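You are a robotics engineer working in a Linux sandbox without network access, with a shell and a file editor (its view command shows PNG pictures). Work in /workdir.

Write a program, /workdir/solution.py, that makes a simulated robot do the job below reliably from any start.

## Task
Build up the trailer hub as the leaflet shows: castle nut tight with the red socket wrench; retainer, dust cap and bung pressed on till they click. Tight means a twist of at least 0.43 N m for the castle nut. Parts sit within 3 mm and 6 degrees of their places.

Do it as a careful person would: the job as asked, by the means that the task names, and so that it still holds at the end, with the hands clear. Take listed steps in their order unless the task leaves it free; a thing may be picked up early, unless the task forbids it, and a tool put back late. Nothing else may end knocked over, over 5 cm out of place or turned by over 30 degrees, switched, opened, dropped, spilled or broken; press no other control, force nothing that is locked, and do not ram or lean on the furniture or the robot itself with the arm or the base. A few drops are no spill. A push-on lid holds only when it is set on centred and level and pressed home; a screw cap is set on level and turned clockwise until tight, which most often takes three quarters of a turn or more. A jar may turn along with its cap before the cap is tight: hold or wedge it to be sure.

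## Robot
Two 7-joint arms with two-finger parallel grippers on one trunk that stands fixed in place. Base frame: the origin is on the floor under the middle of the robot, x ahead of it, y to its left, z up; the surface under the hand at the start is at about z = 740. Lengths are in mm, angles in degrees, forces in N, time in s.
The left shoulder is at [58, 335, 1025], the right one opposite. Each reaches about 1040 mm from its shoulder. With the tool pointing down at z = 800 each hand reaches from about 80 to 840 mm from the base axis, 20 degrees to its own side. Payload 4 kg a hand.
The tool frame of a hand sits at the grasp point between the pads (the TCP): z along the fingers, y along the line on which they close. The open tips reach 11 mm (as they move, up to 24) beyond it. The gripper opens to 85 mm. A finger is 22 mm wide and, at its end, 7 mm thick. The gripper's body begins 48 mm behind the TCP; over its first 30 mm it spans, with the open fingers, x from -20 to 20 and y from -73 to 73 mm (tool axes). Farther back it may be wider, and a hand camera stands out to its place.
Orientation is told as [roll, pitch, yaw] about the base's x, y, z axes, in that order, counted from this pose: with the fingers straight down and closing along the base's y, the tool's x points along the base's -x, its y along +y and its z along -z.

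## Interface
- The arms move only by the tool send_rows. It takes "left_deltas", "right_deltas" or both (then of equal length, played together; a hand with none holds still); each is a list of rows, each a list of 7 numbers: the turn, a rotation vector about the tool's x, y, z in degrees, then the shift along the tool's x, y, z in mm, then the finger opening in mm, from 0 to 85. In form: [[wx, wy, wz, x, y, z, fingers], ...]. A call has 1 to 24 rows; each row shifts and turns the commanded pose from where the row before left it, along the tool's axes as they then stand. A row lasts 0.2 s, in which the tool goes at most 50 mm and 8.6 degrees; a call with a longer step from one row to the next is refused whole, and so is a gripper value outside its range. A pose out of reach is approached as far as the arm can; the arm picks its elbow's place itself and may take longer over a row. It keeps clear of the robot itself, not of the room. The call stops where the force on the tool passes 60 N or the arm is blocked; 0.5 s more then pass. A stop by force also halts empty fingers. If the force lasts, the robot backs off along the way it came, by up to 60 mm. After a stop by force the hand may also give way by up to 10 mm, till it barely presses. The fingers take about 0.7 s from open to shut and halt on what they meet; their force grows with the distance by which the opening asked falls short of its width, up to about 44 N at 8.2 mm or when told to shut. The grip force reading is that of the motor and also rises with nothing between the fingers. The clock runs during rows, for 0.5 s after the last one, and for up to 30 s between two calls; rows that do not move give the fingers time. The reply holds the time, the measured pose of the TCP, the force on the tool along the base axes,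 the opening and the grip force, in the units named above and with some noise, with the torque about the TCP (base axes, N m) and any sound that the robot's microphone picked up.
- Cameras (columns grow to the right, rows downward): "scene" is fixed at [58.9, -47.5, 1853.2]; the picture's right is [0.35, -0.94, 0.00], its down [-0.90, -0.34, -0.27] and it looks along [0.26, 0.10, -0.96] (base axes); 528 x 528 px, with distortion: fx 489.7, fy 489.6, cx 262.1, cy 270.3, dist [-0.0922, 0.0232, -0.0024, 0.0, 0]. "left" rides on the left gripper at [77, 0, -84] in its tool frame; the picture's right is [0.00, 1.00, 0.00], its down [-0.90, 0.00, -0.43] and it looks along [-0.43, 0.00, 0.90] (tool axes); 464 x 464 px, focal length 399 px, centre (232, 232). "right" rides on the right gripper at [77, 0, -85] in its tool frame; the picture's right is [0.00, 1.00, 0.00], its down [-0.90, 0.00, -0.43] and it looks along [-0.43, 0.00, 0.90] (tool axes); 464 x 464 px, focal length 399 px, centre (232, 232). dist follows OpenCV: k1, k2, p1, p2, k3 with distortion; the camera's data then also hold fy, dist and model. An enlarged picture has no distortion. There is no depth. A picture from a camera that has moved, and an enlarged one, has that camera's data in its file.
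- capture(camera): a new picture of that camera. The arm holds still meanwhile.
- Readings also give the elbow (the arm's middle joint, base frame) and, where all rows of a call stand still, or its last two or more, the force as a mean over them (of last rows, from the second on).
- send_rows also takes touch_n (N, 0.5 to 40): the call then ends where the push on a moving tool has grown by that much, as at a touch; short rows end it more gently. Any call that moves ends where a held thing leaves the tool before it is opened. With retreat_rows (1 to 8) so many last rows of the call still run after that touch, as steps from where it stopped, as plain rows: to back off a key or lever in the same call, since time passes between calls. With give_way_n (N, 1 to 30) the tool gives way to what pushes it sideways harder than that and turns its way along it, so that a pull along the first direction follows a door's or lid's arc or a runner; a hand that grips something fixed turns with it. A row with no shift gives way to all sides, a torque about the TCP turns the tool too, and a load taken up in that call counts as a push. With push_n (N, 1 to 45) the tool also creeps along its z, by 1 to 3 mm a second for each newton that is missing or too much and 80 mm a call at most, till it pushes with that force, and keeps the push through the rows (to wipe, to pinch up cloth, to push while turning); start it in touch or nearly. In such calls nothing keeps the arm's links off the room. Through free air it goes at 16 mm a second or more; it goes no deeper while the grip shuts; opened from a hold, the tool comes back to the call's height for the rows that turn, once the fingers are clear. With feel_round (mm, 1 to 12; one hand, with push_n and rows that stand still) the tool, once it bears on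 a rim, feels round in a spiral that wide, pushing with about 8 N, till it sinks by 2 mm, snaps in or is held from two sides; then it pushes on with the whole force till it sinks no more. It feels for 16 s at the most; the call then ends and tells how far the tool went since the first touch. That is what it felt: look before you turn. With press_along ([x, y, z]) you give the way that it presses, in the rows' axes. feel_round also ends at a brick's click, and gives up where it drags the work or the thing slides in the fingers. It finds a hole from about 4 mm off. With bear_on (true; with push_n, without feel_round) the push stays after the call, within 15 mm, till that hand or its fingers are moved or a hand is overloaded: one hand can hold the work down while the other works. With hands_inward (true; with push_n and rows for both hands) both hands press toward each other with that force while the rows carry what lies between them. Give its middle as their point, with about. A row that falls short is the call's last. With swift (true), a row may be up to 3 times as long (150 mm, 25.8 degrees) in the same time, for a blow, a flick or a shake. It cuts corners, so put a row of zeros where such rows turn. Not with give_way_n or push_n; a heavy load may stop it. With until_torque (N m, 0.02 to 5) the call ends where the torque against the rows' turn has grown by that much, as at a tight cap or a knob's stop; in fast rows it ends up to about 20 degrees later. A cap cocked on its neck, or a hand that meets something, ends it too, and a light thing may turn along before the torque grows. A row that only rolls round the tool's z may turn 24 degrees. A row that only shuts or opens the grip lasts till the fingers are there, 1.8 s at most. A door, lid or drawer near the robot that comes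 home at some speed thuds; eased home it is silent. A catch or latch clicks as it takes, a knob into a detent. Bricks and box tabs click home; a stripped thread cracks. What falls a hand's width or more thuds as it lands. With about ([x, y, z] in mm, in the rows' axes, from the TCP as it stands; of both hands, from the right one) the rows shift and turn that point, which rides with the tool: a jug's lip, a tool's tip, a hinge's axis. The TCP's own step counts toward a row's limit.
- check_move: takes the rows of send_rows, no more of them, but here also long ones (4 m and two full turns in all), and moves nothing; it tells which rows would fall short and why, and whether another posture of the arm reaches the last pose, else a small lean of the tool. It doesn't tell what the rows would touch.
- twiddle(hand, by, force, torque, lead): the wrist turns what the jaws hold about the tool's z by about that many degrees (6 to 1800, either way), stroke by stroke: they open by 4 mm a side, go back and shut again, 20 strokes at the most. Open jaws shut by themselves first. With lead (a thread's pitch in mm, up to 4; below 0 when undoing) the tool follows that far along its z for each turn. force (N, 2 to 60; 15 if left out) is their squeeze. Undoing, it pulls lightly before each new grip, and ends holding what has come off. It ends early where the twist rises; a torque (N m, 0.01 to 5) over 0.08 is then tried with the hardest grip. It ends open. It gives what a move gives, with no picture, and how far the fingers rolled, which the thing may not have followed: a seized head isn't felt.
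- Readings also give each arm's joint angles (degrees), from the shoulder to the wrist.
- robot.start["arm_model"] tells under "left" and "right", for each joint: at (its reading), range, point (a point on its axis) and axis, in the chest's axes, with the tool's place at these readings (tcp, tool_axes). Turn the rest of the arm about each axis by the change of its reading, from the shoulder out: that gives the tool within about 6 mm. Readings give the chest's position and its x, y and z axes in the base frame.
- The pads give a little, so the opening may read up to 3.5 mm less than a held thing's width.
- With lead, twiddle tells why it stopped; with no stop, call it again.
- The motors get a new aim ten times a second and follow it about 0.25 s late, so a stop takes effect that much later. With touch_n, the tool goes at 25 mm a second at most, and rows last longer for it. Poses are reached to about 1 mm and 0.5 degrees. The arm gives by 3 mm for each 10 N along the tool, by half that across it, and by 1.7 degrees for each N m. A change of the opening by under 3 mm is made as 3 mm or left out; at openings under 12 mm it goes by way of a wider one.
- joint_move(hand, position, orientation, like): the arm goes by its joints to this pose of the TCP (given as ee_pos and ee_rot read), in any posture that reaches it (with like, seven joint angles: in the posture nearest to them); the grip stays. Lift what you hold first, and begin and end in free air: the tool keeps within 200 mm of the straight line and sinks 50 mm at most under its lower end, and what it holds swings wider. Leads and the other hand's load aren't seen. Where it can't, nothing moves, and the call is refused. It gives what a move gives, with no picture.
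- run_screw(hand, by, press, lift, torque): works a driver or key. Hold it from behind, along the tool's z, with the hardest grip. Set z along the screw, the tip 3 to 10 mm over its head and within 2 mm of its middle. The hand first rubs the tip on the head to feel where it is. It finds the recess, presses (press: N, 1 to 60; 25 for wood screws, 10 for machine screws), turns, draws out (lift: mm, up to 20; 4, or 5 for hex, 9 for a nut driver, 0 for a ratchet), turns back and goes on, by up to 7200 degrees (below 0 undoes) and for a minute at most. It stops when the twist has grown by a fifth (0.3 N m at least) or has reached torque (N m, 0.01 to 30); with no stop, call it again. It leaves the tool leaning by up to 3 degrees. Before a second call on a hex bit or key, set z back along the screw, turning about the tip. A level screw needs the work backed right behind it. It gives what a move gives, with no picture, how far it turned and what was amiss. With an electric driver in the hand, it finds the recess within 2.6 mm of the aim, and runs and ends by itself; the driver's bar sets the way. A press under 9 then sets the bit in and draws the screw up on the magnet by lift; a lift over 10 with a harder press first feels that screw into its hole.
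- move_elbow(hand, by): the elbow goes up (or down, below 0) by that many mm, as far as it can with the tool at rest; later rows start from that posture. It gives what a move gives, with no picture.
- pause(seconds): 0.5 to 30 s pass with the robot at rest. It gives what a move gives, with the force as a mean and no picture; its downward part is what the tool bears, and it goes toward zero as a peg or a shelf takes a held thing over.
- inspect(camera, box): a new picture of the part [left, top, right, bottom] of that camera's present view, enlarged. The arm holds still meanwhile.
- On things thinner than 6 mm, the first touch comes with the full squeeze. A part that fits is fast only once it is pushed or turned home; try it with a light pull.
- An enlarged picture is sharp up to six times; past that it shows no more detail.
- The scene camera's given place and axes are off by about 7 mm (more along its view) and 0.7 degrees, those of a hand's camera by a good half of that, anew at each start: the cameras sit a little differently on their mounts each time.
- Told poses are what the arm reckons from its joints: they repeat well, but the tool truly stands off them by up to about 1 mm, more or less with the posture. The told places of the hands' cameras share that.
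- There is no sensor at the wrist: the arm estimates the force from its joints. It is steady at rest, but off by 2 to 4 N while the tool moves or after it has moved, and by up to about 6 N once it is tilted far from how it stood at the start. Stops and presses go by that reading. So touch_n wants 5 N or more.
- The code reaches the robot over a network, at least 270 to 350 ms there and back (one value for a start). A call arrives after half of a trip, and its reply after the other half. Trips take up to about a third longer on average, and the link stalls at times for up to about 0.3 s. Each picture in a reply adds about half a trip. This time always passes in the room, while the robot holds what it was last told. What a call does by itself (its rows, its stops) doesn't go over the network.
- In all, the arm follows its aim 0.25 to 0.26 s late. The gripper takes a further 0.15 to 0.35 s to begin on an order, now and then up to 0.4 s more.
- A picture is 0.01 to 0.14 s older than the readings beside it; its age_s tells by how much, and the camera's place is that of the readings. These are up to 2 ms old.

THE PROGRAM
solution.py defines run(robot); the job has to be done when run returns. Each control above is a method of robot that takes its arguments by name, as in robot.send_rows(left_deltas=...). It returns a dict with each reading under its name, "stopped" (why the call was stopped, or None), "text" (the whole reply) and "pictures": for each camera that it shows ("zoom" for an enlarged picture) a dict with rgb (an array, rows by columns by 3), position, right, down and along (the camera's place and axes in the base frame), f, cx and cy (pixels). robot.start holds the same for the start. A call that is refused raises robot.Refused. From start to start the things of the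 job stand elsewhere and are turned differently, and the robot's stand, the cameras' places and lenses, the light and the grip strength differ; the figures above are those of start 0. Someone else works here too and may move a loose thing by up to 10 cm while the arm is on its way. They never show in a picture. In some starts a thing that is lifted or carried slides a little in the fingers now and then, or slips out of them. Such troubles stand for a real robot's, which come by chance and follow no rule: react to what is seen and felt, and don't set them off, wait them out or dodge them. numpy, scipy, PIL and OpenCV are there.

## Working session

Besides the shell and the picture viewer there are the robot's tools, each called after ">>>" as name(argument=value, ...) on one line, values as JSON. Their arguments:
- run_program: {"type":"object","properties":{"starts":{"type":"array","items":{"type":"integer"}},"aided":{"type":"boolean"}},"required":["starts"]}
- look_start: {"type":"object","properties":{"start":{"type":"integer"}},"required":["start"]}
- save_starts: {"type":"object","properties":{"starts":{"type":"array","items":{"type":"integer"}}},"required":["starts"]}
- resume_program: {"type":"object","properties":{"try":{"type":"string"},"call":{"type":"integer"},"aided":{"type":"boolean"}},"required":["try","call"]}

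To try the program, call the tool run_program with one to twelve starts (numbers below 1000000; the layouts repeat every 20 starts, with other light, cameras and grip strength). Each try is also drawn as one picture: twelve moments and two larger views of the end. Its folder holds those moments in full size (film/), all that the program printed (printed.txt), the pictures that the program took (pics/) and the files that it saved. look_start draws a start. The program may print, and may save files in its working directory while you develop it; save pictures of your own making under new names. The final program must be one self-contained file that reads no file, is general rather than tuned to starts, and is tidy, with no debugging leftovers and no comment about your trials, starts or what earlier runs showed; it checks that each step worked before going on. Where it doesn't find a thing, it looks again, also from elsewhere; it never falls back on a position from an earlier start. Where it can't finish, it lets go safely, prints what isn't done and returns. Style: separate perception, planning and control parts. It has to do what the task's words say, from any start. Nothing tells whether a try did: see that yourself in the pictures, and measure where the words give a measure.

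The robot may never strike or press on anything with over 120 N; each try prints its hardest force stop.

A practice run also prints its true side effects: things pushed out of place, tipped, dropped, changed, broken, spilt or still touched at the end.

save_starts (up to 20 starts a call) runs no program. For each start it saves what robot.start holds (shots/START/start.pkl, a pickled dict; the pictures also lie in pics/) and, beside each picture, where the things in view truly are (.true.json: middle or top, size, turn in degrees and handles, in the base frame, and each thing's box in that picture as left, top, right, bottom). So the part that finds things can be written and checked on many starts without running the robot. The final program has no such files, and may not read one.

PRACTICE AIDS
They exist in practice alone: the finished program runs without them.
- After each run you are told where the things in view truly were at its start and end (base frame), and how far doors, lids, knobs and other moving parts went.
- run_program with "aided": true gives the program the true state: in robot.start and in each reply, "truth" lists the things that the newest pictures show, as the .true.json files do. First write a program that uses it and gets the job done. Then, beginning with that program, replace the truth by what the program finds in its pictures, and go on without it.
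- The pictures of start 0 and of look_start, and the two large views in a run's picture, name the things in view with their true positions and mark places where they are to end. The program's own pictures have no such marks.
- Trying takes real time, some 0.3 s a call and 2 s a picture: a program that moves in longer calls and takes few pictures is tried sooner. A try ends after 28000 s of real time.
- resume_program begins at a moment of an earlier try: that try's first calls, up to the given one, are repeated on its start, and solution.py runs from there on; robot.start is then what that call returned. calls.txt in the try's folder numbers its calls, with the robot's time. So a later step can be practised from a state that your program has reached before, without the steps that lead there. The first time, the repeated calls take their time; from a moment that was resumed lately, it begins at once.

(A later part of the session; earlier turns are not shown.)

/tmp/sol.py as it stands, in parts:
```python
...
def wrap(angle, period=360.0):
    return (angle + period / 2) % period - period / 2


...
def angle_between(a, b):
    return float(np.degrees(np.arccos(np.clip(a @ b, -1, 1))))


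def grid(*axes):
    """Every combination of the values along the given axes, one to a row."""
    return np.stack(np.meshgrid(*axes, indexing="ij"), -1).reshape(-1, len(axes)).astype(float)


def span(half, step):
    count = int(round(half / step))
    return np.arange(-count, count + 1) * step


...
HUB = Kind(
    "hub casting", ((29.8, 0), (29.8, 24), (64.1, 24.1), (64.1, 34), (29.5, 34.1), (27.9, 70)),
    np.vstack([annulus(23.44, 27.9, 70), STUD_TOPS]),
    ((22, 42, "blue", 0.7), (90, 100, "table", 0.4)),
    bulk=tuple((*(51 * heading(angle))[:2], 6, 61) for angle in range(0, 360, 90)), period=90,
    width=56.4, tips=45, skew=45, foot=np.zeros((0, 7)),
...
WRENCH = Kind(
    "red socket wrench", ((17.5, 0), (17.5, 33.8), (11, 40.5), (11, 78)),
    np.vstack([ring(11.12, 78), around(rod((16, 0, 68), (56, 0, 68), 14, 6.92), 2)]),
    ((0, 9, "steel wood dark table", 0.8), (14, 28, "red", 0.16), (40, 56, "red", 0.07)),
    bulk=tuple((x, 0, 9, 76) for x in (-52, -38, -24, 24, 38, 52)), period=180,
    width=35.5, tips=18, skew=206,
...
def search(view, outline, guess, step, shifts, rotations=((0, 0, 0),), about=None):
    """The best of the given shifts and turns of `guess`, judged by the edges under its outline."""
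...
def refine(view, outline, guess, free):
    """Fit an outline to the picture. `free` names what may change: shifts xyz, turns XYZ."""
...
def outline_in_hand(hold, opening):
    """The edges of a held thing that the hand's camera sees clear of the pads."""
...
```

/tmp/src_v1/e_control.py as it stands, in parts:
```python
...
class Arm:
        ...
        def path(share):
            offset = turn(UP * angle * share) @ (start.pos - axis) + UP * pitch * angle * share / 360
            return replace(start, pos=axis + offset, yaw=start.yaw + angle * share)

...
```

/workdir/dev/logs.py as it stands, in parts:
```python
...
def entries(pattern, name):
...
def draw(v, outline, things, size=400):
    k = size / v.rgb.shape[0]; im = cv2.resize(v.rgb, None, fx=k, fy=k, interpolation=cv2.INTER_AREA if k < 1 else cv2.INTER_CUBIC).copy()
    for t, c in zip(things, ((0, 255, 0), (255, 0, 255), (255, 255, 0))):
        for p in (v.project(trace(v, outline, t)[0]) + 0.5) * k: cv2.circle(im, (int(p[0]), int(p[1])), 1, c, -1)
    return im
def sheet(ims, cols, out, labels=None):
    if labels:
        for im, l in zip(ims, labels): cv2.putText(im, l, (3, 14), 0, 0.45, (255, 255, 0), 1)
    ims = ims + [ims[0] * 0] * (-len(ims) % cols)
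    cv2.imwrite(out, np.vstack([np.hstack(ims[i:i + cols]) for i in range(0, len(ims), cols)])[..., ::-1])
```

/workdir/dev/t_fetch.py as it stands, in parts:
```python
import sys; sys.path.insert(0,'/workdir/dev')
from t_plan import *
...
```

```bash
cd /workdir; sed -n 330,720p src/f_job.py
```

```text
    # ---- taking things and putting them down

    def try_grasp(self, thing, pose):
        """Close the fingers on a thing, from about this pose. Tells whether it is held."""
        arm, kind = self.arm, thing.kind
        aside = pose.pos - grasp_pose(thing, pose.yaw, pose.lean[1]).pos
        depth = kind.height - kind.tips + 12 if thing.upright else kind.radius + 20
        approach = depth * (-pose.rot[:, 2] if abs(pose.lean[1]) > 20 else UP)
        gap = clearance(pose, kind.width, discs_of(in_the_way(thing, self.scene.obstacles(kind))))
        arm.asked_opening = opening = grasp_opening(kind.width, gap)
        ready = pose.shifted(approach)
        above = ready.at(max(TRAVEL_Z, ready.pos[2]))
        if not arm.travel(arm.reach.eased(above) or above) or arm.feel_to(ready, touch=10.0, step=20.0):
            return False
        seen = locate(arm.look_at(thing.top if thing.upright else thing.middle, kind.extent + 8), thing, 8)
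        dbg('  close', round(seen.match, 2), err(seen), 'moved', seen.pos - thing.pos)
        if seen.match < (FAIR_MATCH if thing.upright else 0.15):
            return False
        seen, yaw = squared_up(arm.reach, seen, pose.yaw)
        pose = grasp_pose(seen, yaw, pose.lean[1]).shifted(aside)
        arm.settle(pose.shifted(approach), within=0.5)
        if arm.feel_to(pose) and arm.pose.pos[2] > pose.pos[2] + 2 - min(kind.tips, 0):
            return False
        arm.settle(pose, within=0.5)
        arm.set_fingers(kind.squeeze)
        dbg('  gripped', arm.pose.pos - pose.pos, arm.opening, arm.force)
        slack = 0 if seen.upright else 0.2 * kind.width
        if -kind.gives - slack < arm.opening - kind.width < 2.5 + slack and self.lift(seen):
            return True
        arm.set_fingers(opening)
        return False

    def lift(self, thing):
        """Raise the thing on which the fingers have closed a little. Tells whether it came along."""
        arm = self.arm
        start = arm.aim
        self.homes.setdefault(thing.kind, thing)
        self.scene.loose.pop(thing.kind, None)
        self.hold, arm.carrying = as_gripped(thing, arm.pose), True
        if arm.feel_to(start.shifted(CARRY_GAP * UP), touch=35.0):
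            self.hold, arm.carrying = None, False
            arm.feel_to(start)
        return arm.carrying

    def try_fetch(self, thing, opening, way):
        """Reach under the hub's flange, and draw a thing out the same way. Tells whether it is held."""
        arm, kind = self.arm, thing.kind
        outside, inside, grasp = way
        arm.asked_opening = opening
        if not arm.travel(arm.reach.eased(outside.at(TRAVEL_Z))) or arm.feel_to(outside, touch=10.0, step=10.0):
            return False
        if arm.feel_to(inside):
            arm.move(outside, step=5.0)
            return False
        arm.settle(inside, within=0.5)
        arm.feel_to(grasp)
        arm.settle(grasp, within=0.5)
        arm.set_fingers(max(0.0, kind.squeeze + thing.breadth(grasp.rot[:, 1]) - kind.width))
        dbg('  pinched', arm.pose.pos - grasp.pos, arm.opening, arm.force)
        hold, held = as_gripped(thing, arm.pose), arm.opening > arm.asked_opening + 1.5
        for pose in (inside, outside):
            held = held and not arm.feel_to(pose, touch=25.0)
            if not held:
                arm.set_fingers(opening)
                arm.move(pose, step=5.0)
        if held:
            self.homes.setdefault(kind, thing)
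            self.hold, arm.carrying = hold, True
        return held

    def take(self, kind):
        """Get a thing into a hand, upright."""
        scene = self.scene
        for _ in range(12):
            thing = self.find(kind)
            fetching = self.choose_fetching(thing)
            if fetching:
                pose, angle, held = fetching[1][-1], None, self.try_fetch(thing, *fetching)
            else:
                pose, angle = self.choose_tipping(thing) or (self.choose_grasp(thing), None)
                held = self.try_grasp(thing, pose)
            if not held:
                dbg('  missed')
                scene.misses.append(thing)
                self.arm.failures.append(pose)
            elif thing.upright and abs(pose.lean[1]) <= EASY_LEAN:
                scene.fallen.pop(kind, None)
                return
            elif angle is not None:
                scene.fallen[kind] = self.tip_over(angle)
            else:
                scene.fallen[kind] = self.lay_in_the_clear()
            self.arm.rise(step=15.0)
        raise Trouble(f"the {kind.name} can't be grasped")

    def tip_over(self, angle):
        """Tip the held, fallen thing on towards upright where it lay. Gives its place."""
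        arm = self.arm
        arm.follow(tipping_way(self.hold.carried_by(arm.pose), arm.aim, angle), step=8.0, turn_step=4.0)
        return self.set_down()

    def lay_in_the_clear(self):
        """Lay the held, fallen thing where there is room to tip it. Gives its place."""
        arm, kind = self.arm, self.hold.kind
        failures = [failed.pos for other in self.arms for failed in other.failures]
        places = [place for place in inner_places(self.scene.top) if all(apart(place, at) > 70 for at in failures)]
        pose = tipping_spot(arm.reach, self.hold, arm.pose, self.scene.obstacles(kind), places)
        self.carry_to(pose.shifted(CARRY_GAP * UP))
        return self.set_down()

    def check_hold(self):
        """See how the held thing lies in the fingers now."""
        arm, kind = self.arm, self.hold.kind
        if arm.opening < (kind.squeeze or kind.width) - 6:
            raise Slipped()
        carried = self.hold.carried_by(arm.pose)
        view = arm.look() if kind.height > 50 else arm.look_at(carried.top, kind.width / 2 + 10)
        seen = locate_held(view.seen_from(arm.pose), self.hold, arm.opening)
        dbg('  hold', round(seen.match, 2), seen.pos - self.hold.pos, err(seen.carried_by(arm.pose)))
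        if seen.match > GOOD_MATCH:
            self.hold = seen
        elif kind.squeeze and seen.match < 0.3:
            raise Slipped()

    def carry_to(self, pose):
        arm, scene = self.arm, self.scene
        obstacles = scene.obstacles(self.hold.kind)
        if any(kind not in scene.loose and kind is not self.hold.kind for kind in scene.wanted()):
            obstacles = np.vstack([obstacles, (*pose.pos[:2], TABLE_Z + WRENCH.height, 1000)])
        way = carrying_way(arm.reach, self.hold, arm.aim, pose, obstacles)
        dbg('  carry', [round(p.pos[2]) for p in way[::3]])
        steps = np.interp([self.hold.carried_by(pose).lowest - TABLE_Z for pose in way], (25, 70), (15, 35))
        if arm.follow(way, step=steps) or np.linalg.norm(arm.pose.pos - way[-1].pos) > 10:
            dbg('  carry fell short', arm.pose.pos, arm.joints)
            arm.travel(way[-1].at(max(way[-1].pos[2], TRAVEL_Z)))
            arm.move(way[-1], step=15.0)

    def let_go(self):
        """Open the fingers. Gives the place that the thing had in them."""
        arm, thing = self.arm, self.hold.carried_by(self.arm.pose)
        self.hold, arm.carrying = None, False
        arm.set_fingers(thing.kind.width + 12)
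        return thing.middle

    def set_down(self):
        """Lower the held thing till it touches, let it go and draw the hand back. Gives its place."""
        arm = self.arm
        drop = self.hold.carried_by(arm.pose).lowest - TABLE_Z + 8
        arm.feel_to(arm.aim.shifted(-drop * UP), touch=6.0, step=2.0)
        dbg('  set down', round(self.hold.carried_by(arm.pose).lowest - TABLE_Z, 1), arm.force)
        place = self.let_go()
        arm.move(arm.aim.shifted(-40 * arm.aim.rot[:, 2]), step=10.0)
        return place

    def put_back(self):
        """Stand the held thing where it was first taken from, turned as it was."""
        arm, home = self.arm, self.homes[self.hold.kind]
        yaw = arm.reach.nearest_yaw(home.pos, home.yaw - skew_of(self.hold), home.kind.period or 90)
        self.carry_to(carrying_pose(self.hold, home.pos + CARRY_GAP * UP, yaw))
        self.check_hold()
        arm.settle(carrying_pose(self.hold, home.pos + 12 * UP, yaw), within=0.7)
        self.set_down()
        self.scene.loose[home.kind] = home
        arm.rise(step=15.0)

    # ---- fitting things on the spindle

    @property
    def held_height(self):
        return self.hold.carried_by(self.arm.pose).pos[2] - TABLE_Z

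    def lower_onto_spindle(self, yaw=None, roll=180.0):
        """Lower the held thing as far as it goes by itself, turned to `yaw` if that matters."""
        arm, kind = self.arm, self.hold.kind

        def over_spindle(gap):
            hand_yaw = arm.reach.pose(self.axis, roll).yaw
            if yaw is not None:
                period = NUT.period if kind is WRENCH else kind.period
                hand_yaw = arm.reach.nearest_yaw(self.axis, yaw - skew_of(self.hold), period, roll)
            return carrying_pose(self.hold, at_height(self.axis, self.scene.stack_top + gap), hand_yaw)

        self.carry_to(over_spindle(CARRY_GAP))
        for _ in range(3):
            self.check_hold()
            start = over_spindle(6)
            arm.settle(start)
            lowest = start.pos[2] - (self.held_height - kind.seat) - 4
            end = start.at(max(lowest, self.scene.spindle.top[2] - PALM_DEPTH))
            arm.feel_to(end)
            dbg('  lowered', round(self.held_height, 1), arm.pose.pos - start.pos, arm.force)
            for width in (2.0, 4.0):
                if self.held_height > kind.entry:
                    arm.feel_for_hole(width)
                    arm.feel_to(arm.aim.at(end.pos[2]))
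                    dbg('  felt', round(self.held_height, 1), arm.pose.pos - start.pos, arm.force)
            if self.held_height <= kind.entry:
                return
            arm.rise(start.pos[2] + 10, step=10.0)
        raise WontFit(f"the {kind.name} doesn't go onto the spindle")

    def see_on_spindle(self, kind):
        """Look at the part that was put on last."""
        arm = self.arm
        top = TABLE_Z + kind.seat + kind.height
        z = max(self.scene.stack_top, top) + 45
        arm.rise(z, step=15.0)
        arm.asked_opening = 85.0
        arm.move(Pose(at_height(self.axis, z), arm.aim.yaw))
        seen = locate_on_spindle(arm.look_at(at_height(self.axis, top + 5), kind.extent + 10), kind, self.axis)
        dbg('  seen', round(seen.match, 2), 'over seat', round(seen.pos[2] - TABLE_Z - kind.seat, 1), 'tilt', round(seen.tilt), err(seen))
        return seen

    def put_on(self, kind):
        """Get a part onto the spindle, also if it falls on the way."""
        for _ in range(7):
            with suppress(Slipped):
                self.take(kind)
                self.arm.clicked = False
                if kind is NUT:
                    self.lower_onto_spindle(roll=self.arm.reach.wound_up)
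                    self.start_nut()
                else:
                    self.lower_onto_spindle(self.scene.spindle.yaw + 45 if kind is HUB else None)
            place = self.let_go()
            if apart(place, self.axis) < NEAR_SPINDLE:
                seen = self.see_on_spindle(kind)
                if seen.match > GOOD_MATCH and seen.pos[2] - TABLE_Z < kind.entry + 2:
                    return
            self.scene.fallen[kind] = place
        raise Trouble(f"the {kind.name} keeps falling")

    def press_home(self, kind, force):
        """Press a part down with the finger tips. Gives how far over its seat it ends."""
        arm = self.arm
        top = at_height(self.axis, TABLE_Z + kind.seat + kind.height)
        home = pressing_pose(arm.reach, kind, top)
        start = home.shifted(UP * (max(self.scene.stack_top - top[2], 0) + 12))
        arm.asked_opening = kind.press_opening
        arm.move(start)
        arm.settle(start)
        arm.feel_to(home.shifted(-3 * UP), touch=6.0)
        left = arm.press(force, until_click=kind.clicks) - home.pos[2]
        arm.rise(start.pos[2], step=15.0)
        return left

    def seat(self, kind):
        """Press a part home, and see that it sits there."""
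        for force in (kind.press_force, 46.0, 53.0, 53.0):
            left = self.press_home(kind, force)
            dbg('  left', round(left, 1))
            if self.arm.clicked if kind.clicks else left < SEAT_SLACK:
                seen = self.see_on_spindle(kind)
                if seen.match > FAIR_MATCH:
                    return seen
        raise Trouble(f"the {kind.name} doesn't go home")

    def start_nut(self):
        """Give the nut its first turn while it is still held level."""
        arm = self.arm
        arm.move(arm.aim.shifted(-0.5 * UP))
        arm.turn_about(self.hold.carried_by(arm.pose).pos, -arm.clockwise_room(), THREAD_PITCH)
        dbg('  started', round(self.held_height, 1), arm.force, arm.twist)

    def run_nut_down(self):
        """Turn the nut down its thread with the fingers, till it is about to meet the washer."""
        arm = self.arm
        for _ in range(6):
            seen = self.see_on_spindle(NUT)
            gap = seen.pos[2] - TABLE_Z - NUT.seat
            if gap < SEAT_SLACK:
                return seen
            yaw = arm.reach.nearest_yaw(self.axis, seen.yaw - NUT.skew, NUT.period)
            pose = grasp_pose(Thing(NUT, at_height(self.axis, seen.pos[2])), yaw, 0.0)
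            arm.asked_opening = NUT.width + 12
            arm.move(pose.shifted(25 * UP))
            arm.settle(pose.shifted(25 * UP))
            arm.feel_to(pose)
            arm.settle(pose)
            arm.twiddle(np.clip(360 * (gap - 1) / THREAD_PITCH, 180, 1080))
        raise Trouble("the castle nut doesn't run down its thread")

    def fit(self, kind):
        self.put_on(kind)
        seen = self.run_nut_down() if kind is NUT else self.seat(kind)
        self.scene.fitted.append(Thing(kind, at_height(self.axis, TABLE_Z + kind.seat), turn(UP * seen.yaw)))

    # ---- the wrench

    def pull_wrench(self):
        """Turn the wrench clockwise as far as the wrist goes, or till the nut is tight. Tells which."""
        arm = self.arm
        socket, idle = self.hold.carried_by(arm.pose).pos, arm.steady_twist()
        twist, nudges = 0.0, 0
        while arm.clockwise_room() > 3 and twist < TIGHT_TWIST:
            if nudges:
                nudges -= 1
                arm.turn_about(socket, -1.0)
            elif arm.turn_about(socket, -min(arm.clockwise_room(), 19), turn_step=0.8,
                                until_torque=max(TIGHT_TWIST - twist, 0.3)):
                nudges = 4
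            twist = arm.steady_twist() - idle
            dbg('  turned', round(arm.pose.yaw, 1), round(twist, 2), nudges)
        arm.turn_about(socket, 1.5 + 2.5 * max(twist, 0))
        dbg('  eased', round(arm.pose.yaw, 1), round(arm.twist - idle, 2), arm.force)
        return twist >= TIGHT_TWIST

    def work_wrench(self):
        """Set the held wrench on the nut and pull, stroke after stroke, till the nut is tight."""
        arm = self.arm
        for _ in range(4):
            if self.nut_is_tight:
                return
            self.lower_onto_spindle(self.nut_yaw, arm.reach.wound_up)
            arm.move(arm.aim.shifted(0.7 * UP))
            self.nut_is_tight = self.pull_wrench()
            self.nut_yaw = self.hold.carried_by(arm.pose).yaw
            arm.rise(arm.pose.pos[2] + 40, step=8.0)
            self.check_hold()

    def wrench_is_home(self):
        home = self.homes[WRENCH]
        return locate(self.arm.look_at(home.top, WRENCH.extent + 15), home, 12).match > FAIR_MATCH

    def tighten_nut(self):
        """Tighten the nut with the wrench, and stand the wrench where it was."""
        for _ in range(7):
            if WRENCH not in self.scene.fallen and not self.nut_is_tight:
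                self.nut_yaw = self.see_on_spindle(NUT).yaw
            try:
                self.take(WRENCH)
                with suppress(WontFit):
                    self.work_wrench()
                self.put_back()
            except Slipped:
                dbg('  SLIPPED', self.arm.pose.pos, self.arm.opening)
                self.scene.fallen[WRENCH] = self.let_go()
                continue
            if not self.wrench_is_home():
                self.scene.fallen[WRENCH] = self.scene.loose.pop(WRENCH).pos
            elif self.nut_is_tight:
                return
        raise Trouble("the wrench can't be put back" if self.nut_is_tight else "the castle nut doesn't get tight")

    # ---- the whole

    def steps(self):
        """The steps of the leaflet, each with its name."""
        steps = [(f"fit the {kind.name}", partial(self.fit, kind)) for kind in PARTS]
        steps.insert(PARTS.index(NUT) + 1, ("tighten the castle nut and put the wrench back", self.tighten_nut))
        return [("find the spindle", self.prepare), *steps]

    def stand_down(self, refused):
        """Put down whatever is held, and take both hands out of the way."""
        if self.hold is not None:
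            for put_down in (self.put_back, self.set_down):
                with suppress(Trouble, refused):
                    put_down()
                    break
        if self.hold is not None:
            self.let_go()
        for arm in sorted(self.arms, key=lambda arm: arm is not self.arm):
            with suppress(Trouble, refused):
                arm.park()


def run(robot):
    job = Job(robot)
    steps = job.steps()
    try:
        while steps:
            dbg('==', steps[0][0])
            steps[0][1]()
            del steps[0]
        print("The hub is built up.")
    except Exception as trouble:
        dbg(traceback.format_exc())
        print(f"Stopped: {trouble}. Not done: {'; '.join(name for name, _ in steps)}.")
    job.stand_down(robot.Refused)
```

```bash
cd /workdir; cat dev/logs.py; cat dev/dbg.py; cat dev/pics.py; cat dev/build.sh; ls dev; ls runs | tail -40; grep -n "hub\|held\|hold\|lowered\|felt" runs/048_start16/dbg.txt | head -60
```

```text
import sys, glob, pickle, numpy as np, cv2
sys.path.insert(0, '/tmp'); import importlib, sol
from sol import *
sol.dbg = lambda *a: None
np.set_printoptions(precision=1, suppress=True, linewidth=220, legacy='1.25')
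KINDS = {k.name: k for k in LOOSE + (SPINDLE,)}
def entries(pattern, name):
    for d in sorted(glob.glob('/workdir/runs/%s' % pattern)):
        try: log = pickle.load(open(d + '/log.pkl', 'rb'))
        except Exception: continue
        for e in log:
            if e[0] != name: continue
            v = View.__new__(View); v.__dict__.update(e[1])
            a = [Thing(KINDS[x[0]], x[1], x[2]) if isinstance(x, tuple) and isinstance(x[0], str) else KINDS[x] if isinstance(x, str) else x for x in e[2]]
            yield d.split('/')[-1], v, a, e[3], e[4]
def draw(v, outline, things, size=400):
    k = size / v.rgb.shape[0]; im = cv2.resize(v.rgb, None, fx=k, fy=k, interpolation=cv2.INTER_AREA if k < 1 else cv2.INTER_CUBIC).copy()
    for t, c in zip(things, ((0, 255, 0), (255, 0, 255), (255, 255, 0))):
        for p in (v.project(trace(v, outline, t)[0]) + 0.5) * k: cv2.circle(im, (int(p[0]), int(p[1])), 1, c, -1)
    return im
def sheet(ims, cols, out, labels=None):
    if labels:
        for im, l in zip(ims, labels): cv2.putText(im, l, (3, 14), 0, 0.45, (255, 255, 0), 1)
    ims = ims + [ims[0] * 0] * (-len(ims) % cols)
    cv2.imwrite(out, np.vstack([np.hstack(ims[i:i + cols]) for i in range(0, len(ims), cols)])[..., ::-1])


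# ---------------- development only
import pickle, traceback, io, base64, zlib
np.set_printoptions(precision=1, suppress=True, linewidth=220, legacy='1.25')
VERBOSE = False
TRUTH = {}; CLOCK = [0, 0]; LOG = []; CK = {}
OUT = io.StringIO()
def dbg(*a): print('%4.0f' % CLOCK[0], *[round(x, 2) if isinstance(x, float) else x for x in a], file=OUT)
def tru(kind):
    t = TRUTH.get(kind.name)
    return t and (t['centre'], t['yaw'], t['tilt'])
def err(thing):
    t = TRUTH.get(thing.kind.name)
    if not t: return ''
    e = thing.pos + thing.axis * thing.kind.height / 2 - t['centre']
    return 'e(%.1f %.1f %.1f%s t%d)' % (*e, ' y%.0f' % wrap(thing.yaw - t['yaw'] + 45 * (thing.kind is HUB), thing.kind.period) if thing.kind.period else '', t['tilt'])
class Spy:
    def __init__(s, r): s.r = r; s.start = r.start; s.Refused = r.Refused
    def __getattr__(s, n):
        def f(**k):
            CLOCK[1] += 1
            r = getattr(s.r, n)(**k)
            CLOCK[0] = r.get('time', CLOCK[0])
            if r.get('pictures'):
                for t in r.get('truth', []): TRUTH[t['name']] = t
            h = [l for l in r.get('text', '').splitlines() if l.startswith('heard')]
            if h: dbg('   ', h)
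            return r
        return f
def _rec(name):
    f = globals()[name]
    def g(view, *a):
        LOG.append((name, {k: v for k, v in view.__dict__.items() if k in ('rgb', 'focal', 'centre', 'pos', 'rot')},
                    [(x.kind.name, x.pos, x.rot) if isinstance(x, Thing) else x.name if isinstance(x, Kind) else x for x in a], dict(TRUTH), CLOCK[0]))
        return f(view, *a)
    globals()[name] = g
_rec('locate_held'); _rec('locate_on_spindle'); _rec('locate_fallen')
KINDS = {k.name: k for k in LOOSE + (SPINDLE,)}
def _enc(x):
    if isinstance(x, Kind): return ('#k', x.name)
    if isinstance(x, Thing): return ('#t', x.kind.name, x.pos, x.rot, x.match)
    if isinstance(x, dict): return {_enc(k): _enc(v) for k, v in x.items()}
    if isinstance(x, list): return [_enc(v) for v in x]
    if isinstance(x, np.ndarray) and x.dtype == bool: return ('#b', x.shape, zlib.compress(np.packbits(x).tobytes()))
    return x
def _dec(x):
    if isinstance(x, tuple) and len(x) and isinstance(x[0], str) and x[0] == '#k': return KINDS[x[1]]
    if isinstance(x, tuple) and len(x) and isinstance(x[0], str) and x[0] == '#t': return Thing(KINDS[x[1]], *x[2:])
    if isinstance(x, tuple) and len(x) and isinstance(x[0], str) and x[0] == '#b': return np.unpackbits(np.frombuffer(zlib.decompress(x[2]), np.uint8))[:x[1][0] * x[1][1]].reshape(x[1]).astype(bool)
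    if isinstance(x, dict): return {_dec(k): _dec(v) for k, v in x.items()}
    if isinstance(x, list): return [_dec(v) for v in x]
    return x
def checkpoint(job, label):
    while label in CK: label += '+'
    CK[label] = pickle.dumps(dict(call=CLOCK[1], t=CLOCK[0], scene=_enc(job.scene.__dict__), side=job.arm.side,
        job=_enc({k: v for k, v in job.__dict__.items() if k not in ('arms', 'arm', 'scene', 'robot')}),
        arms=[dict(correction=a.correction, asked_opening=a.asked_opening, carrying=a.carrying) for a in job.arms]))
def _ck(name):
    f = getattr(Job, name)
    def g(job, *a, **k):
        kind = a[0] if a and isinstance(a[0], Kind) else job.hold.kind if job.hold else None
        checkpoint(job, name + ('_' + kind.name.replace(' ', '_') if kind else ''))
        return f(job, *a, **k)
    setattr(Job, name, g)
for _n in ('fit', 'tighten_nut', 'lower_onto_spindle', 'seat', 'run_nut_down', 'put_back', 'pull_wrench'): _ck(_n)
def restore(robot, blob):
    st = pickle.loads(base64.b64decode(blob)); CLOCK[1] = st['call']
    s = dict(robot.pause(seconds=0.5)); s['pictures'] = {}
    for side in ('left', 'right'): s['pictures'][side] = robot.capture(camera=side)['pictures'][side]
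    robot.start = s
    job = Job(robot); job.arm = job.arms[st['side'] == 'right']
    job.scene.__dict__.update(_dec(st['scene'])); job.__dict__.update(_dec(st['job']))
    for a, d in zip(job.arms, st['arms']): a.__dict__.update(d)
    return job
main = run
def run(robot):
    try: main(Spy(robot))
    except Exception: print(traceback.format_exc()[-400:]); dbg(traceback.format_exc())
    open('dbg.txt', 'w').write(OUT.getvalue())
    pickle.dump(LOG, open('log.pkl', 'wb')); pickle.dump(CK, open('ck.pkl', 'wb'))
from logs import *
import json
def load(path):
    j=json.load(open(path[:-4]+'.json')); j['rgb']=cv2.imread(path)[...,::-1].copy(); return View(j)
#!/bin/bash
# build.sh [extra dev file]
cd /workdir; cat src/[a-z]_*.py > /tmp/sol.py
if [ -n "$1" ]; then cat /tmp/sol.py "$@" > solution.py; else cp /tmp/sol.py solution.py; fi
python3 -m py_compile solution.py
build.sh
collect.py
ctl.py
dbg.py
ed.py
final.sh
lib0.py
lint.py
logs.py
mkset.py
mont.py
pics.py
res.py
res2.py
t_bung.py
t_cal.py
t_close.py
t_dims.py
t_fall.py
t_fetch.py
t_fp.py
t_fuzz.py
t_held.py
t_mat.py
t_neg.py
t_plan.py
t_prof.py
t_prof2.py
t_set.py
t_spot.py
t_table.py
t_wr.py
vis.py
x1.py
x2.py
x3.py
x4.py
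x6.py
x7.py
045_start599
045_start602
045_start636
045_start655
046_start1000
046_start1001
046_start1002
046_start1003
046_start1004
046_start1005
046_start1006
046_start1007
046_start1008
046_start1009
046_start1010
046_start1011
047_start0
047_start1
047_start12
047_start14
047_start16
047_start17
047_start19
047_start2
047_start3
047_start5
047_start7
047_start9
048_start0
048_start10
048_start12
048_start14
048_start16
048_start17
048_start18
048_start4
048_start6
048_start7
048_start8
048_start9
1:  36 survey [('hub ca', 0.99), ('spindl', 0.99), ('red so', 0.99), ('nut re', 0.97), ('grease', 0.94), ('rubber', 0.94), ('dust c', 0.91), ('castle', 0.91), ('small ', 0.73), ('large ', 0.57)]
11: 126    held [-0.6  0.   0.6] 0.72 swung [ 0.3 -0.1 -0.3] 0.88 ang 1.9
12: 126   hold 0.88 [ 0.3 -0.1 -0.3] e(0.6 -0.4 1.2 t0)
13: 138   lowered 74.5 [ -1.    0.8 -74.5] [ 1.9 -0.3 -0.3]
16: 164    stop [427.2   2.3 831.5] [ 1.5 -2.5 -1.8] stopped in row 4 (left hand): the held thing left the tool; the commanded pose is now the 
24: 211    stop [430.6   2.8 925.4] [-0.6 -1.5 -1.9] stopped in row 18 (right hand): the held thing left the tool; the commanded pose is now th
27: 238    stop [427.6   0.  842.3] [-0.8 -1.2 -2.4] stopped in row 4 (right hand): the held thing left the tool; the commanded pose is now the
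35: 280    held [ 3.  -1.3  0.6] 0.16 swung [ 1.1  0.1 18.9] 0.53 ang 0.2
36: 280   hold 0.53 [ 1.1  0.1 18.9] e(0.4 -0.6 0.4 y7 t0)
37: 293   lowered 69.4 [ -0.4   0.3 -79.6] [ 0.5  0.6 -4.7]
38: 312   felt 69.7 [  0.7  -0.2 -79.3] [-0.4 -0.5 -5.2]
39: 331   felt 69.8 [  0.2  -1.5 -79.2] [ 1.2 -0.2 -5.8]
40: 334    held [2.  0.6 5.1] 0.12 swung [ 5.9 -0.4 15.5] 0.45 ang 2.5
41: 334   hold 0.45 [ 5.9 -0.4 15.5] e(4.3 -0.5 3.3 y15 t1)
42: 341   lowered 69.8 [ -0.2   0.4 -79.2] [ 1.1  0.1 -5.5]
43: 360   felt 69.8 [  1.1  -0.5 -79.2] [-1.8  1.1 -5.1]
44: 379   felt 69.4 [ -0.3   1.2 -79.6] [ 1.1 -4.1 -2.4]
45: 382    held [ 3.1  1.  -0.8] 0.0 swung [ 6.8 -0.5 16.2] 0.44 ang 3.1
46: 382   hold 0.44 [ 6.8 -0.5 16.2] e(4.8 -0.1 3.8 y14 t1)
47: 394   lowered 69.4 [ -0.2  -0.1 -79.6] [ 1.7 -1.9 -7. ]
48: 413   felt 69.3 [ -0.9   0.1 -79.7] [ 1.6 -0.6 -7.5]
49: 432   felt 69.2 [ -1.5   1.2 -79.8] [ 1.5 -2.6 -5.3]
69:<run_path>.WontFit: the hub casting doesn't go onto the spindle
```

```bash
cd /workdir; export OMP_NUM_THREADS=1; cat src/[a-z]_*.py > /tmp/sol.py; grep -h "  hold " runs/0[34]*/dbg.txt | awk '{print}' | python3 -c "
import sys,re
L=[l for l in sys.stdin]
print(len(L))
"; grep -n "  hold " runs/0[34]*/dbg.txt | python3 -c "
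import sys,re
for l in sys.stdin:
    m=re.search(r'hold ([\d.]+) \[(.*?)\]',l)
    s=float(m.group(1)); d=[float(x) for x in m.group(2).split()]
    if s<=0.6 or abs(d[2])>6: print(l.strip())
"
```

```text
668
runs/041_start10/dbg.txt:99: 682   hold 0.27 [-9.9 -1.3 17.4] e(-4.9 1.3 -20.9 y-17 t0)
runs/041_start10/dbg.txt:120: 811   hold 0.24 [ 1.9  0.3 12.3] e(-4.1 -12.6 -14.8 y-3 t2)
runs/041_start10/dbg.txt:123: 821   hold 0.18 [-7.1 -0.3 10.9] e(-10.8 -2.9 -16.3 y3 t2)
runs/041_start10/dbg.txt:221:1008   hold 0.28 [ 8.6 -0.3 11.3] e(4.4 9.0 -11.8 y-23 t2)
runs/041_start11/dbg.txt:99: 661   hold 0.23 [-1.4  0.6 20. ] e(7.9 -1.7 -19.6 y-9 t0)
runs/041_start11/dbg.txt:121: 792   hold 0.0 [-2.9 -0.7 -3. ] e(2.3 0.2 3.9 y-13 t0)
runs/041_start11/dbg.txt:124: 802   hold 0.18 [-3.8  0.7 19.9] e(11.9 -0.5 -20.2 y-15 t1)
runs/041_start11/dbg.txt:155: 901   hold 0.2 [ 6.7 -0.2 10.2] e(-1.7 8.1 -10.1 y-22 t1)
runs/041_start11/dbg.txt:158: 906   hold 0.27 [ 4.1 -0.6 15. ] e(2.3 4.2 -15.7 y-23 t1)
runs/041_start12/dbg.txt:104: 715   hold 0.22 [-51.8   8.8  53.7] e(45.8 -7.8 -54.6 y-5 t1)
runs/041_start12/dbg.txt:124: 838   hold 0.26 [ 4.3 -2.9 15.4] e(-0.5 -15.8 -20.7 y-11 t1)
runs/041_start12/dbg.txt:127: 849   hold 0.32 [ 0.4 -1.4 21.5] e(-9.7 -4.0 -26.9 y-11 t0)
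runs/041_start12/dbg.txt:179:1006   hold 0.33 [ 4.5  0.3 12.3] e(-0.9 -2.1 -16.9 y-9 t0)
runs/041_start12/dbg.txt:182:1012   hold 0.33 [-21.1  -0.1  17.8] e(-1.8 -4.7 -25.9 y-19 t1)
runs/041_start13/dbg.txt:146: 960   hold 0.32 [ 2.5  3.  19.9] e(5.0 -0.2 -20.2 y-14 t0)
runs/041_start13/dbg.txt:164:1076   hold 0.31 [ 8.8 -0.6  6.6] e(4.4 6.0 -9.2 y1 t0)
runs/041_start13/dbg.txt:167:1086   hold 0.3 [ 4.1  3.  17.7] e(1.0 2.3 -17.9 y-15 t0)
runs/041_start13/dbg.txt:201:1206   hold 0.22 [ 1.8  1.7 15.2] e(3.6 -0.9 -14.8 y-25 t0)
runs/041_start13/dbg.txt:204:1212   hold 0.24 [ 8.9 -0.9  1.8] e(-0.4 1.5 -2.8 y-5 t0)
runs/041_start14/dbg.txt:101: 709   hold 0.22 [12.1  0.4 -0.5] e(0.0 0.2 -1.9 y-0 t0)
runs/041_start14/dbg.txt:145: 893   hold 0.27 [ 5.5  0.5 10.7] e(-0.2 7.9 -13.3 y-10 t0)
runs/041_start14/dbg.txt:148: 902   hold 0.27 [11.7  0.   4.8] e(-0.2 -0.3 -7.2 y-9 t1)
runs/041_start16/dbg.txt:106: 751   hold 0.24 [4.2 2.2 9.8] e(-6.0 6.9 -9.9 y-18 t1)
runs/041_start16/dbg.txt:127: 879   hold 0.27 [-0.9 -1.  16.3] e(-5.2 -11.3 -18.5 y-5 t0)
runs/041_start16/dbg.txt:130: 890   hold 0.24 [2.9 1.5 8.5] e(-9.1 1.5 -9.4 y-18 t0)
runs/041_start16/dbg.txt:167:1004   hold 0.23 [ 7.1 -1.5  7.6] e(-14.8 11.7 -9.0 y-23 t1)
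runs/041_start16/dbg.txt:170:1009   hold 0.25 [ 6.  -0.1 11.3] e(4.0 13.6 -12.9 y-25 t1)
runs/041_start18/dbg.txt:101: 694   hold 0.26 [-20.1   0.2  18. ] e(1.3 1.9 -23.8 y-6 t1)
runs/041_start18/dbg.txt:123: 828   hold 0.0 [-1.5  0.  -3. ] e(0.2 1.9 2.0 y-16 t0)
runs/041_start18/dbg.txt:126: 838   hold 0.16 [ 0.9 -0.6  9.1] e(-12.1 -4.0 -12.5 y-13 t1)
runs/041_start18/dbg.txt:152: 903   hold 0.2 [-0.1  0.2 10.9] e(-10.6 1.8 -13.5 y-14 t0)
runs/041_start18/dbg.txt:155: 908   hold 0.24 [ 6.2  0.3 10.1] e(5.3 11.8 -12.0 y-25 t1)
runs/043_start3/dbg.txt:173:1040   hold 0.94 [ 1.8  0.7 19.5] e(-0.6 2.0 -0.0 y-1 t0)
runs/043_start8/dbg.txt:195:1148   hold 0.92 [  1.5   0.5 -10.1] e(0.9 -2.1 -0.3 y0 t0)
runs/043_start9/dbg.txt:76: 403   hold 0.42 [ 6.9 -1.  17.9] e(4.9 0.3 4.6 y9 t0)
runs/045_start505/dbg.txt:118: 873   hold 0.88 [-0.8  0.8 -7.4] e(-1.2 -1.7 -0.0 y-1 t0)
runs/048_start16/dbg.txt:36: 280   hold 0.53 [ 1.1  0.1 18.9] e(0.4 -0.6 0.4 y7 t0)
runs/048_start16/dbg.txt:41: 334   hold 0.45 [ 5.9 -0.4 15.5] e(4.3 -0.5 3.3 y15 t1)
runs/048_start16/dbg.txt:46: 382   hold 0.44 [ 6.8 -0.5 16.2] e(4.8 -0.1 3.8 y14 t1)
runs/048_start6/dbg.txt:12: 122   hold 0.52 [-0.6 -0.2  2.4] e(-0.4 1.0 -2.9 t0)
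```

```bash
cd /workdir; sed -n 1,36p runs/048_start16/dbg.txt; cat dev/t_spot.py; cat dev/t_wr.py; ls shots | head -50
```

```text
  36 survey [('hub ca', 0.99), ('spindl', 0.99), ('red so', 0.99), ('nut re', 0.97), ('grease', 0.94), ('rubber', 0.94), ('dust c', 0.91), ('castle', 0.91), ('small ', 0.73), ('large ', 0.57)]
  67    calib [ 1.  -7.  -9.8 -0.6 -0.4 -0.1  2.9  6.1 -0.4] [0.99, 0.92, 0.87, 0.88, 1.0, 1.0] [array([0.1, 0.3]), array([-0. ,  0.2]), array([0. , 0.3])]
  67 axis right [429.9   1.3 740. ] 0.05
  96    calib [-3.4 -5.6  2.6 -0.3  0.2  0.2  0.4 -1.6  0.3] [0.97, 0.94, 0.85, 1.0, 1.0, 1.0] [array([0.1, 0.1]), array([-0. , -0.1]), array([ 0.2, -0.1])]
  96 axis left [430.4  -0.5 740. ] 0.31
  96   grasp left [457.2 154.7 740. ] roll 180 lean 0.0 aside 0 gap 30
 102   grasp left [461.6 156.7 740. ] roll 180 lean 0.0 aside 0 gap 30
 114   close 0.69 e(0.4 0.0 0.0 t0) moved [-0.2  0.4  0. ]
 121   gripped [-0.1 -0.1  0.8] 39.7 [ 0.8 -0.4  1.2]
 123   carry [785, 785, 785, 793, 795, 795, 801, 850, 900, 930, 930, 930, 930, 930]
 126    held [-0.6  0.   0.6] 0.72 swung [ 0.3 -0.1 -0.3] 0.88 ang 1.9
 126   hold 0.88 [ 0.3 -0.1 -0.3] e(0.6 -0.4 1.2 t0)
 138   lowered 74.5 [ -1.    0.8 -74.5] [ 1.9 -0.3 -0.3]
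 143   seen 0.73 over seat 5.1 tilt 9 e(0.2 -0.0 -0.4 t6)
 162    pressed [427.2   2.  822.1] [-4.5  1.2 45.9] 37.1 False
 164    stop [427.2   2.3 831.5] [ 1.5 -2.5 -1.8] stopped in row 4 (left hand): the held thing left the tool; the commanded pose is now the 
 166   left -1.4
 169   seen 0.76 over seat -1.2 tilt 0 e(-0.3 -0.2 -0.7 t0)
 169   grasp right [260.7 160.9 740. ] roll 180 lean 0.0 aside 0 gap 72
 182   grasp right [261.4 163.2 740. ] roll 180 lean 0.0 aside 0 gap 73
 192   close 0.96 e(-0.5 2.3 0.5 t0) moved [0.  1.1 0. ]
 204   gripped [0.  0.9 1.2] 42.3 [ 0.7 -1.6  1.7]
 206   carry [785, 785, 785, 785, 785, 785, 785, 785, 795, 795, 863, 915, 925, 925]
 211    stop [430.6   2.8 925.4] [-0.6 -1.5 -1.9] stopped in row 18 (right hand): the held thing left the tool; the commanded pose is now th
 214   seen 0.71 over seat 12.5 tilt 0 e(-0.8 1.1 -0.5 t2)
 237    pressed [429.1   1.8 836.4] [-5.1 -5.1 45.4] 27.5 False
 238    stop [427.6   0.  842.3] [-0.8 -1.2 -2.4] stopped in row 4 (right hand): the held thing left the tool; the commanded pose is now the
 240   left -0.7
 243   seen 0.72 over seat -1.6 tilt 0 e(-0.1 1.3 -1.6 t0)
 243   grasp left [488.6 332.2 740. ] roll 156 lean 0.0 aside 0 gap 140
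 253   grasp left [492.9 336.3 740. ] roll 155 lean 0.0 aside 0 gap 140
 262   close 0.88 e(0.9 0.3 0.0 y1 t0) moved [-0.  0.  0.]
 273   gripped [-0.4 -0.   0.3] 56.3 [ 0.5 -0.8  0.7]
 275   carry [830, 825, 825, 825, 825, 825, 825, 825, 845, 909, 970, 970, 970, 970]
 280    held [ 3.  -1.3  0.6] 0.16 swung [ 1.1  0.1 18.9] 0.53 ang 0.2
 280   hold 0.53 [ 1.1  0.1 18.9] e(0.4 -0.6 0.4 y7 t0)
import sys,pickle,glob,time; sys.path.insert(0,'/tmp')
from sol import *
np.set_printoptions(precision=1,suppress=True,linewidth=200)
import collections
good=collections.defaultdict(list); bad=collections.defaultdict(list)
for f in sorted(glob.glob('/workdir/runs/021_*/log.pkl')):
    d=pickle.load(open(f,'rb')); T=dict(d['T']); T['spindle']={'centre':[*d['S'],0]}
    best={}
    t0=time.time()
    for l in d['log']:
        if l['tag']!='survey': continue
        v=View(l['pic'])
        for t in spot(v,LOOSE+(SPINDLE,)):
            n=t.kind.name
            if n in T and apart(t.pos,T[n]['centre'])<12: best[n]=max(best.get(n,0),t.match)
            else:
                o=[m for m in T if apart(t.pos,T[m]['centre'])<20]
                bad[n].append((round(t.match,2),o[0][:8] if o else str(t.pos[:2]),f.split('start')[1][:3]))
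    for n in T:
        if 'leaf' not in n: good[n].append(round(best.get(n,0),2))
    print(f,time.time()-t0)
for n in good: print(n,[float(x) for x in good[n]],'\n    ',[(float(a),b,c) for a,b,c in sorted(bad[n])[::-1][:5]])
from t_set import *
import dataclasses
ids=[282,283,124,125,126,127,128,129,131,133,134,135,136,137]
def kind_of(p):
    r1,h1,r2,h2,h3,hb,rb=p
    return dataclasses.replace(WRENCH,profile=((r1,0),(r1,h1),(r2,h2),(r2,h3)),details=around(rod((16,0,hb),(56,0,hb),20,rb),2))
p=vec(17.2,34,10.8,41,78,68.7,6.95)
V=[view(S[i]) for i in ids]; T=[]
for i,v in zip(ids,V):
    k=kind_of(p); s=S[i]
    if i>280:
        k=dataclasses.replace(k,lying=((90,78),(90,102),(94,80),(94,100)))
    f=locate_fallen(v,k,s['place'],[740.]); T.append(f)
def mask(v,t):
    k=t.kind; e=visible_edges(v,t); return np.array([any((e==r).all(1)) for r in k.edges])
for it in range(6):
    k=kind_of(p); T=[dataclasses.replace(t,kind=k) for t in T]
    T=[refine(v,visible_edges(v,t),t,'xyXYZ') for v,t in zip(V,T)]
    M=[mask(v,t) for v,t in zip(V,T)]
    E=[nearest_edges(v,k.edges[m],t,(1.0 if it<3 else 0.6)*v.pixels_per_mm(t.top)) for v,t,m in zip(V,T,M)]
    n=len(k.edges)
    def edges_of(q):
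        r1,h1,r2,h2,h3,hb,rb=q; pr=((r1,0),(r1,h1),(r2,h2),(r2,h3))
        rings=[ring(r,z,count=int(2*r0)) for (r,z),(r0,_) in zip(pr,k.profile)]
        sides=[rod((0,0,lo),(0,0,hi),int((h0-l0)/2),np.linspace(a,b,int((h0-l0)/2))) for (a,lo),(b,hi),(_,l0),(_,h0) in zip(pr,pr[1:],k.profile,k.profile[1:]) if h0-l0>3.5]
        return np.vstack(rings+sides+[around(rod((16,0,hb),(56,0,hb),20,rb),2)])
    def placed(x):
        ts=[t.moved(x[7+6*j:10+6*j],x[10+6*j:13+6*j]) for j,t in enumerate(T)]
        return ts
    def err(x):
        ed=edges_of(x[:7]); ts=placed(x)
        out=[misfit(v,ed[m],t,e)/v.pixels_per_mm(t.top) for v,t,m,e in zip(V,ts,M,E)]
        low=[t.pos[2]-x[0]*np.hypot(*t.axis[:2])-740 for t in ts]
        return np.concatenate(out+[np.array(low)*1.0,0.01*x[7:]])
    x=least_squares(err,np.r_[p,np.zeros(6*len(T))],loss='cauchy',f_scale=0.25,max_nfev=12).x
    p=x[:7]; T=placed(x); print(np.round(p,2).tolist(),[round(t.match,2) for t in T])
for t in T: print(round(t.tilt,1), 'bar end heights',[round((t.pos+t.rot@vec(s*56,0,p[5]))[2]-740,1) for s in (1,-1)], Rotation.from_matrix(t.rot).as_euler('zyz',degrees=True), t.middle)
sheet([draw(v,visible_edges(v,t),[t],620) for v,t in list(zip(V,T))[:6]],3,'/tmp/h2.png')
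0
1
10
11
12
13
14
15
16
17
18
19
2
3
4
5
6
7
8
9
```

```bash
cd /workdir/dev; export OMP_NUM_THREADS=1; cat > /tmp/t1.py <<'EOF'
import sys; sys.path.insert(0,'/workdir/dev')
from logs import *
import time
def held2(view, guess, opening):
    kind, outline = guess.kind, outline_in_hand(guess, opening)
    pads = guess.pos + guess.axis * min(kind.tips + 8, kind.height)
    spins = span(15, 3) if kind.period else [0]
    free = "xyzZ" if kind.period else "xyz"
    steady = search(view, outline, guess, 0.75, grid(span(3, 0.75), span(1.5, 0.75), span(3, 0.75)), grid([0], [0], spins))
    steady = refine(view, outline, steady, free)
    slides = np.arange(-9, 16 if kind.height<30 else 29, 1.5)
    swung = search(view, outline, guess, 1.0, grid(span(8, 1), [0], slides), grid([0], span(24, 3), spins[::2]), pads)
    s0=swung
    swung = max((refine(view, outline, start, free + "Y") for start in (steady, swung)), key=lambda thing: thing.match)
    return steady, swung, s0
ims=[];lab=[]
for pat in ('048_start16','043_start9','043_start3'):
  for d,v,a,T,t in entries(pat,'locate_held'):
    g,op=a
    if g.kind not in (HUB,WRENCH): continue
    t0=time.time()
    st,sw,s0=held2(v,g,op)
    print(d,t,g.kind.name,'op',op,'steady',st.pos-g.pos,round(st.match,2),'swung',sw.pos-g.pos,round(sw.match,2),round(angle_between(sw.axis,g.axis),1),'dyaw',round(wrap(sw.yaw-g.yaw,90),1),'s0',s0.pos-g.pos,round(s0.match,2),round(time.time()-t0,1))
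    if g.kind is HUB: ims.append(draw(v,outline_in_hand(g,op),[sw],464)); lab.append(d+' %d'%t)
sheet(ims,3,'/tmp/h1.png',lab)
EOF
python3 /tmp/t1.py
```

```text
048_start16 280.5 hub casting op 56.0 steady [ 3.  -1.3  0.6] 0.16 swung [-5.9 -0.2 20.7] 0.35 6.0 dyaw -2.4 s0 [-5.5  0.1 20.7] 0.46 0.9
048_start16 333.7 hub casting op 56.0 steady [2.  0.6 5.1] 0.12 swung [ 7.4 -0.4 22.5] 0.32 6.3 dyaw -4.5 s0 [ 7.5 -0.1 22.2] 0.48 0.9
048_start16 381.6 hub casting op 56.0 steady [ 3.1  1.  -0.8] 0.0 swung [ 1.  -0.2 19.8] 0.75 0.7 dyaw -0.4 s0 [-2.8  0.1 20.9] 0.46 0.9
043_start9 403.4 hub casting op 56.2 steady [1.9 0.7 4. ] 0.2 swung [ 0.8 -0.2 27.9] 0.34 0.4 dyaw -3.1 s0 [ 1.  0. 27.] 0.46 0.9
043_start9 1065.5 red socket wrench op 34.3 steady [-0.1  0.2 -0.7] 0.91 swung [-0.1  0.1 -0.7] 0.92 0.1 dyaw 4.2 s0 [-0.4 -0.  -3. ] 0.77 0.6
043_start9 1199.5 red socket wrench op 34.3 steady [ 0.8 -1.1 -1. ] 0.88 swung [ 0.9 -1.1 -0.6] 0.89 0.7 dyaw 0.8 s0 [-1.4  0.  -1.5] 0.55 0.6
043_start9 1210.1 red socket wrench op 34.3 steady [ 0.   1.7 -0.2] 0.97 swung [0.2 1.7 0.2] 0.98 0.7 dyaw 0.3 s0 [7.7 0.5 8.1] 0.57 0.6
043_start9 1407.0 red socket wrench op 34.7 steady [ 3.1 -0.5  0.3] 0.84 swung [ 3.6 -0.5  1.2] 0.89 1.5 dyaw -12.0 s0 [1. 0. 3.] 0.6 0.6
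043_start9 1506.7 red socket wrench op 34.7 steady [0.4 0.9 0.6] 0.9 swung [0.4 0.9 0.7] 0.9 0.1 dyaw 3.1 s0 [-1. -0.  3.] 0.74 0.6
043_start3 515.2 hub casting op 56.4 steady [ 0.3 -0.4 -0.2] 0.8 swung [-0.  -0.4 -0.2] 0.78 0.2 dyaw -0.0 s0 [-1.8  0.1 -0.1] 0.44 0.9
043_start3 1040.0 red socket wrench op 32.4 steady [-0.8  0.9 -7.4] 0.47 swung [ 1.8  0.7 19.5] 0.95 0.3 dyaw -1.2 s0 [ 0.6  0.  19.5] 0.65 0.6
043_start3 1195.8 red socket wrench op 31.9 steady [-1.7 -1.4  1.9] 0.85 swung [-1.8 -1.4  1.4] 0.92 0.5 dyaw -6.6 s0 [8.  0.2 9.3] 0.64 0.6
043_start3 1282.0 red socket wrench op 34.8 steady [ 1.4 -0.7 -0.2] 0.85 swung [ 1.4 -0.7 -0.5] 0.85 0.3 dyaw 0.1 s0 [3.7 0.1 2.9] 0.56 0.6
```

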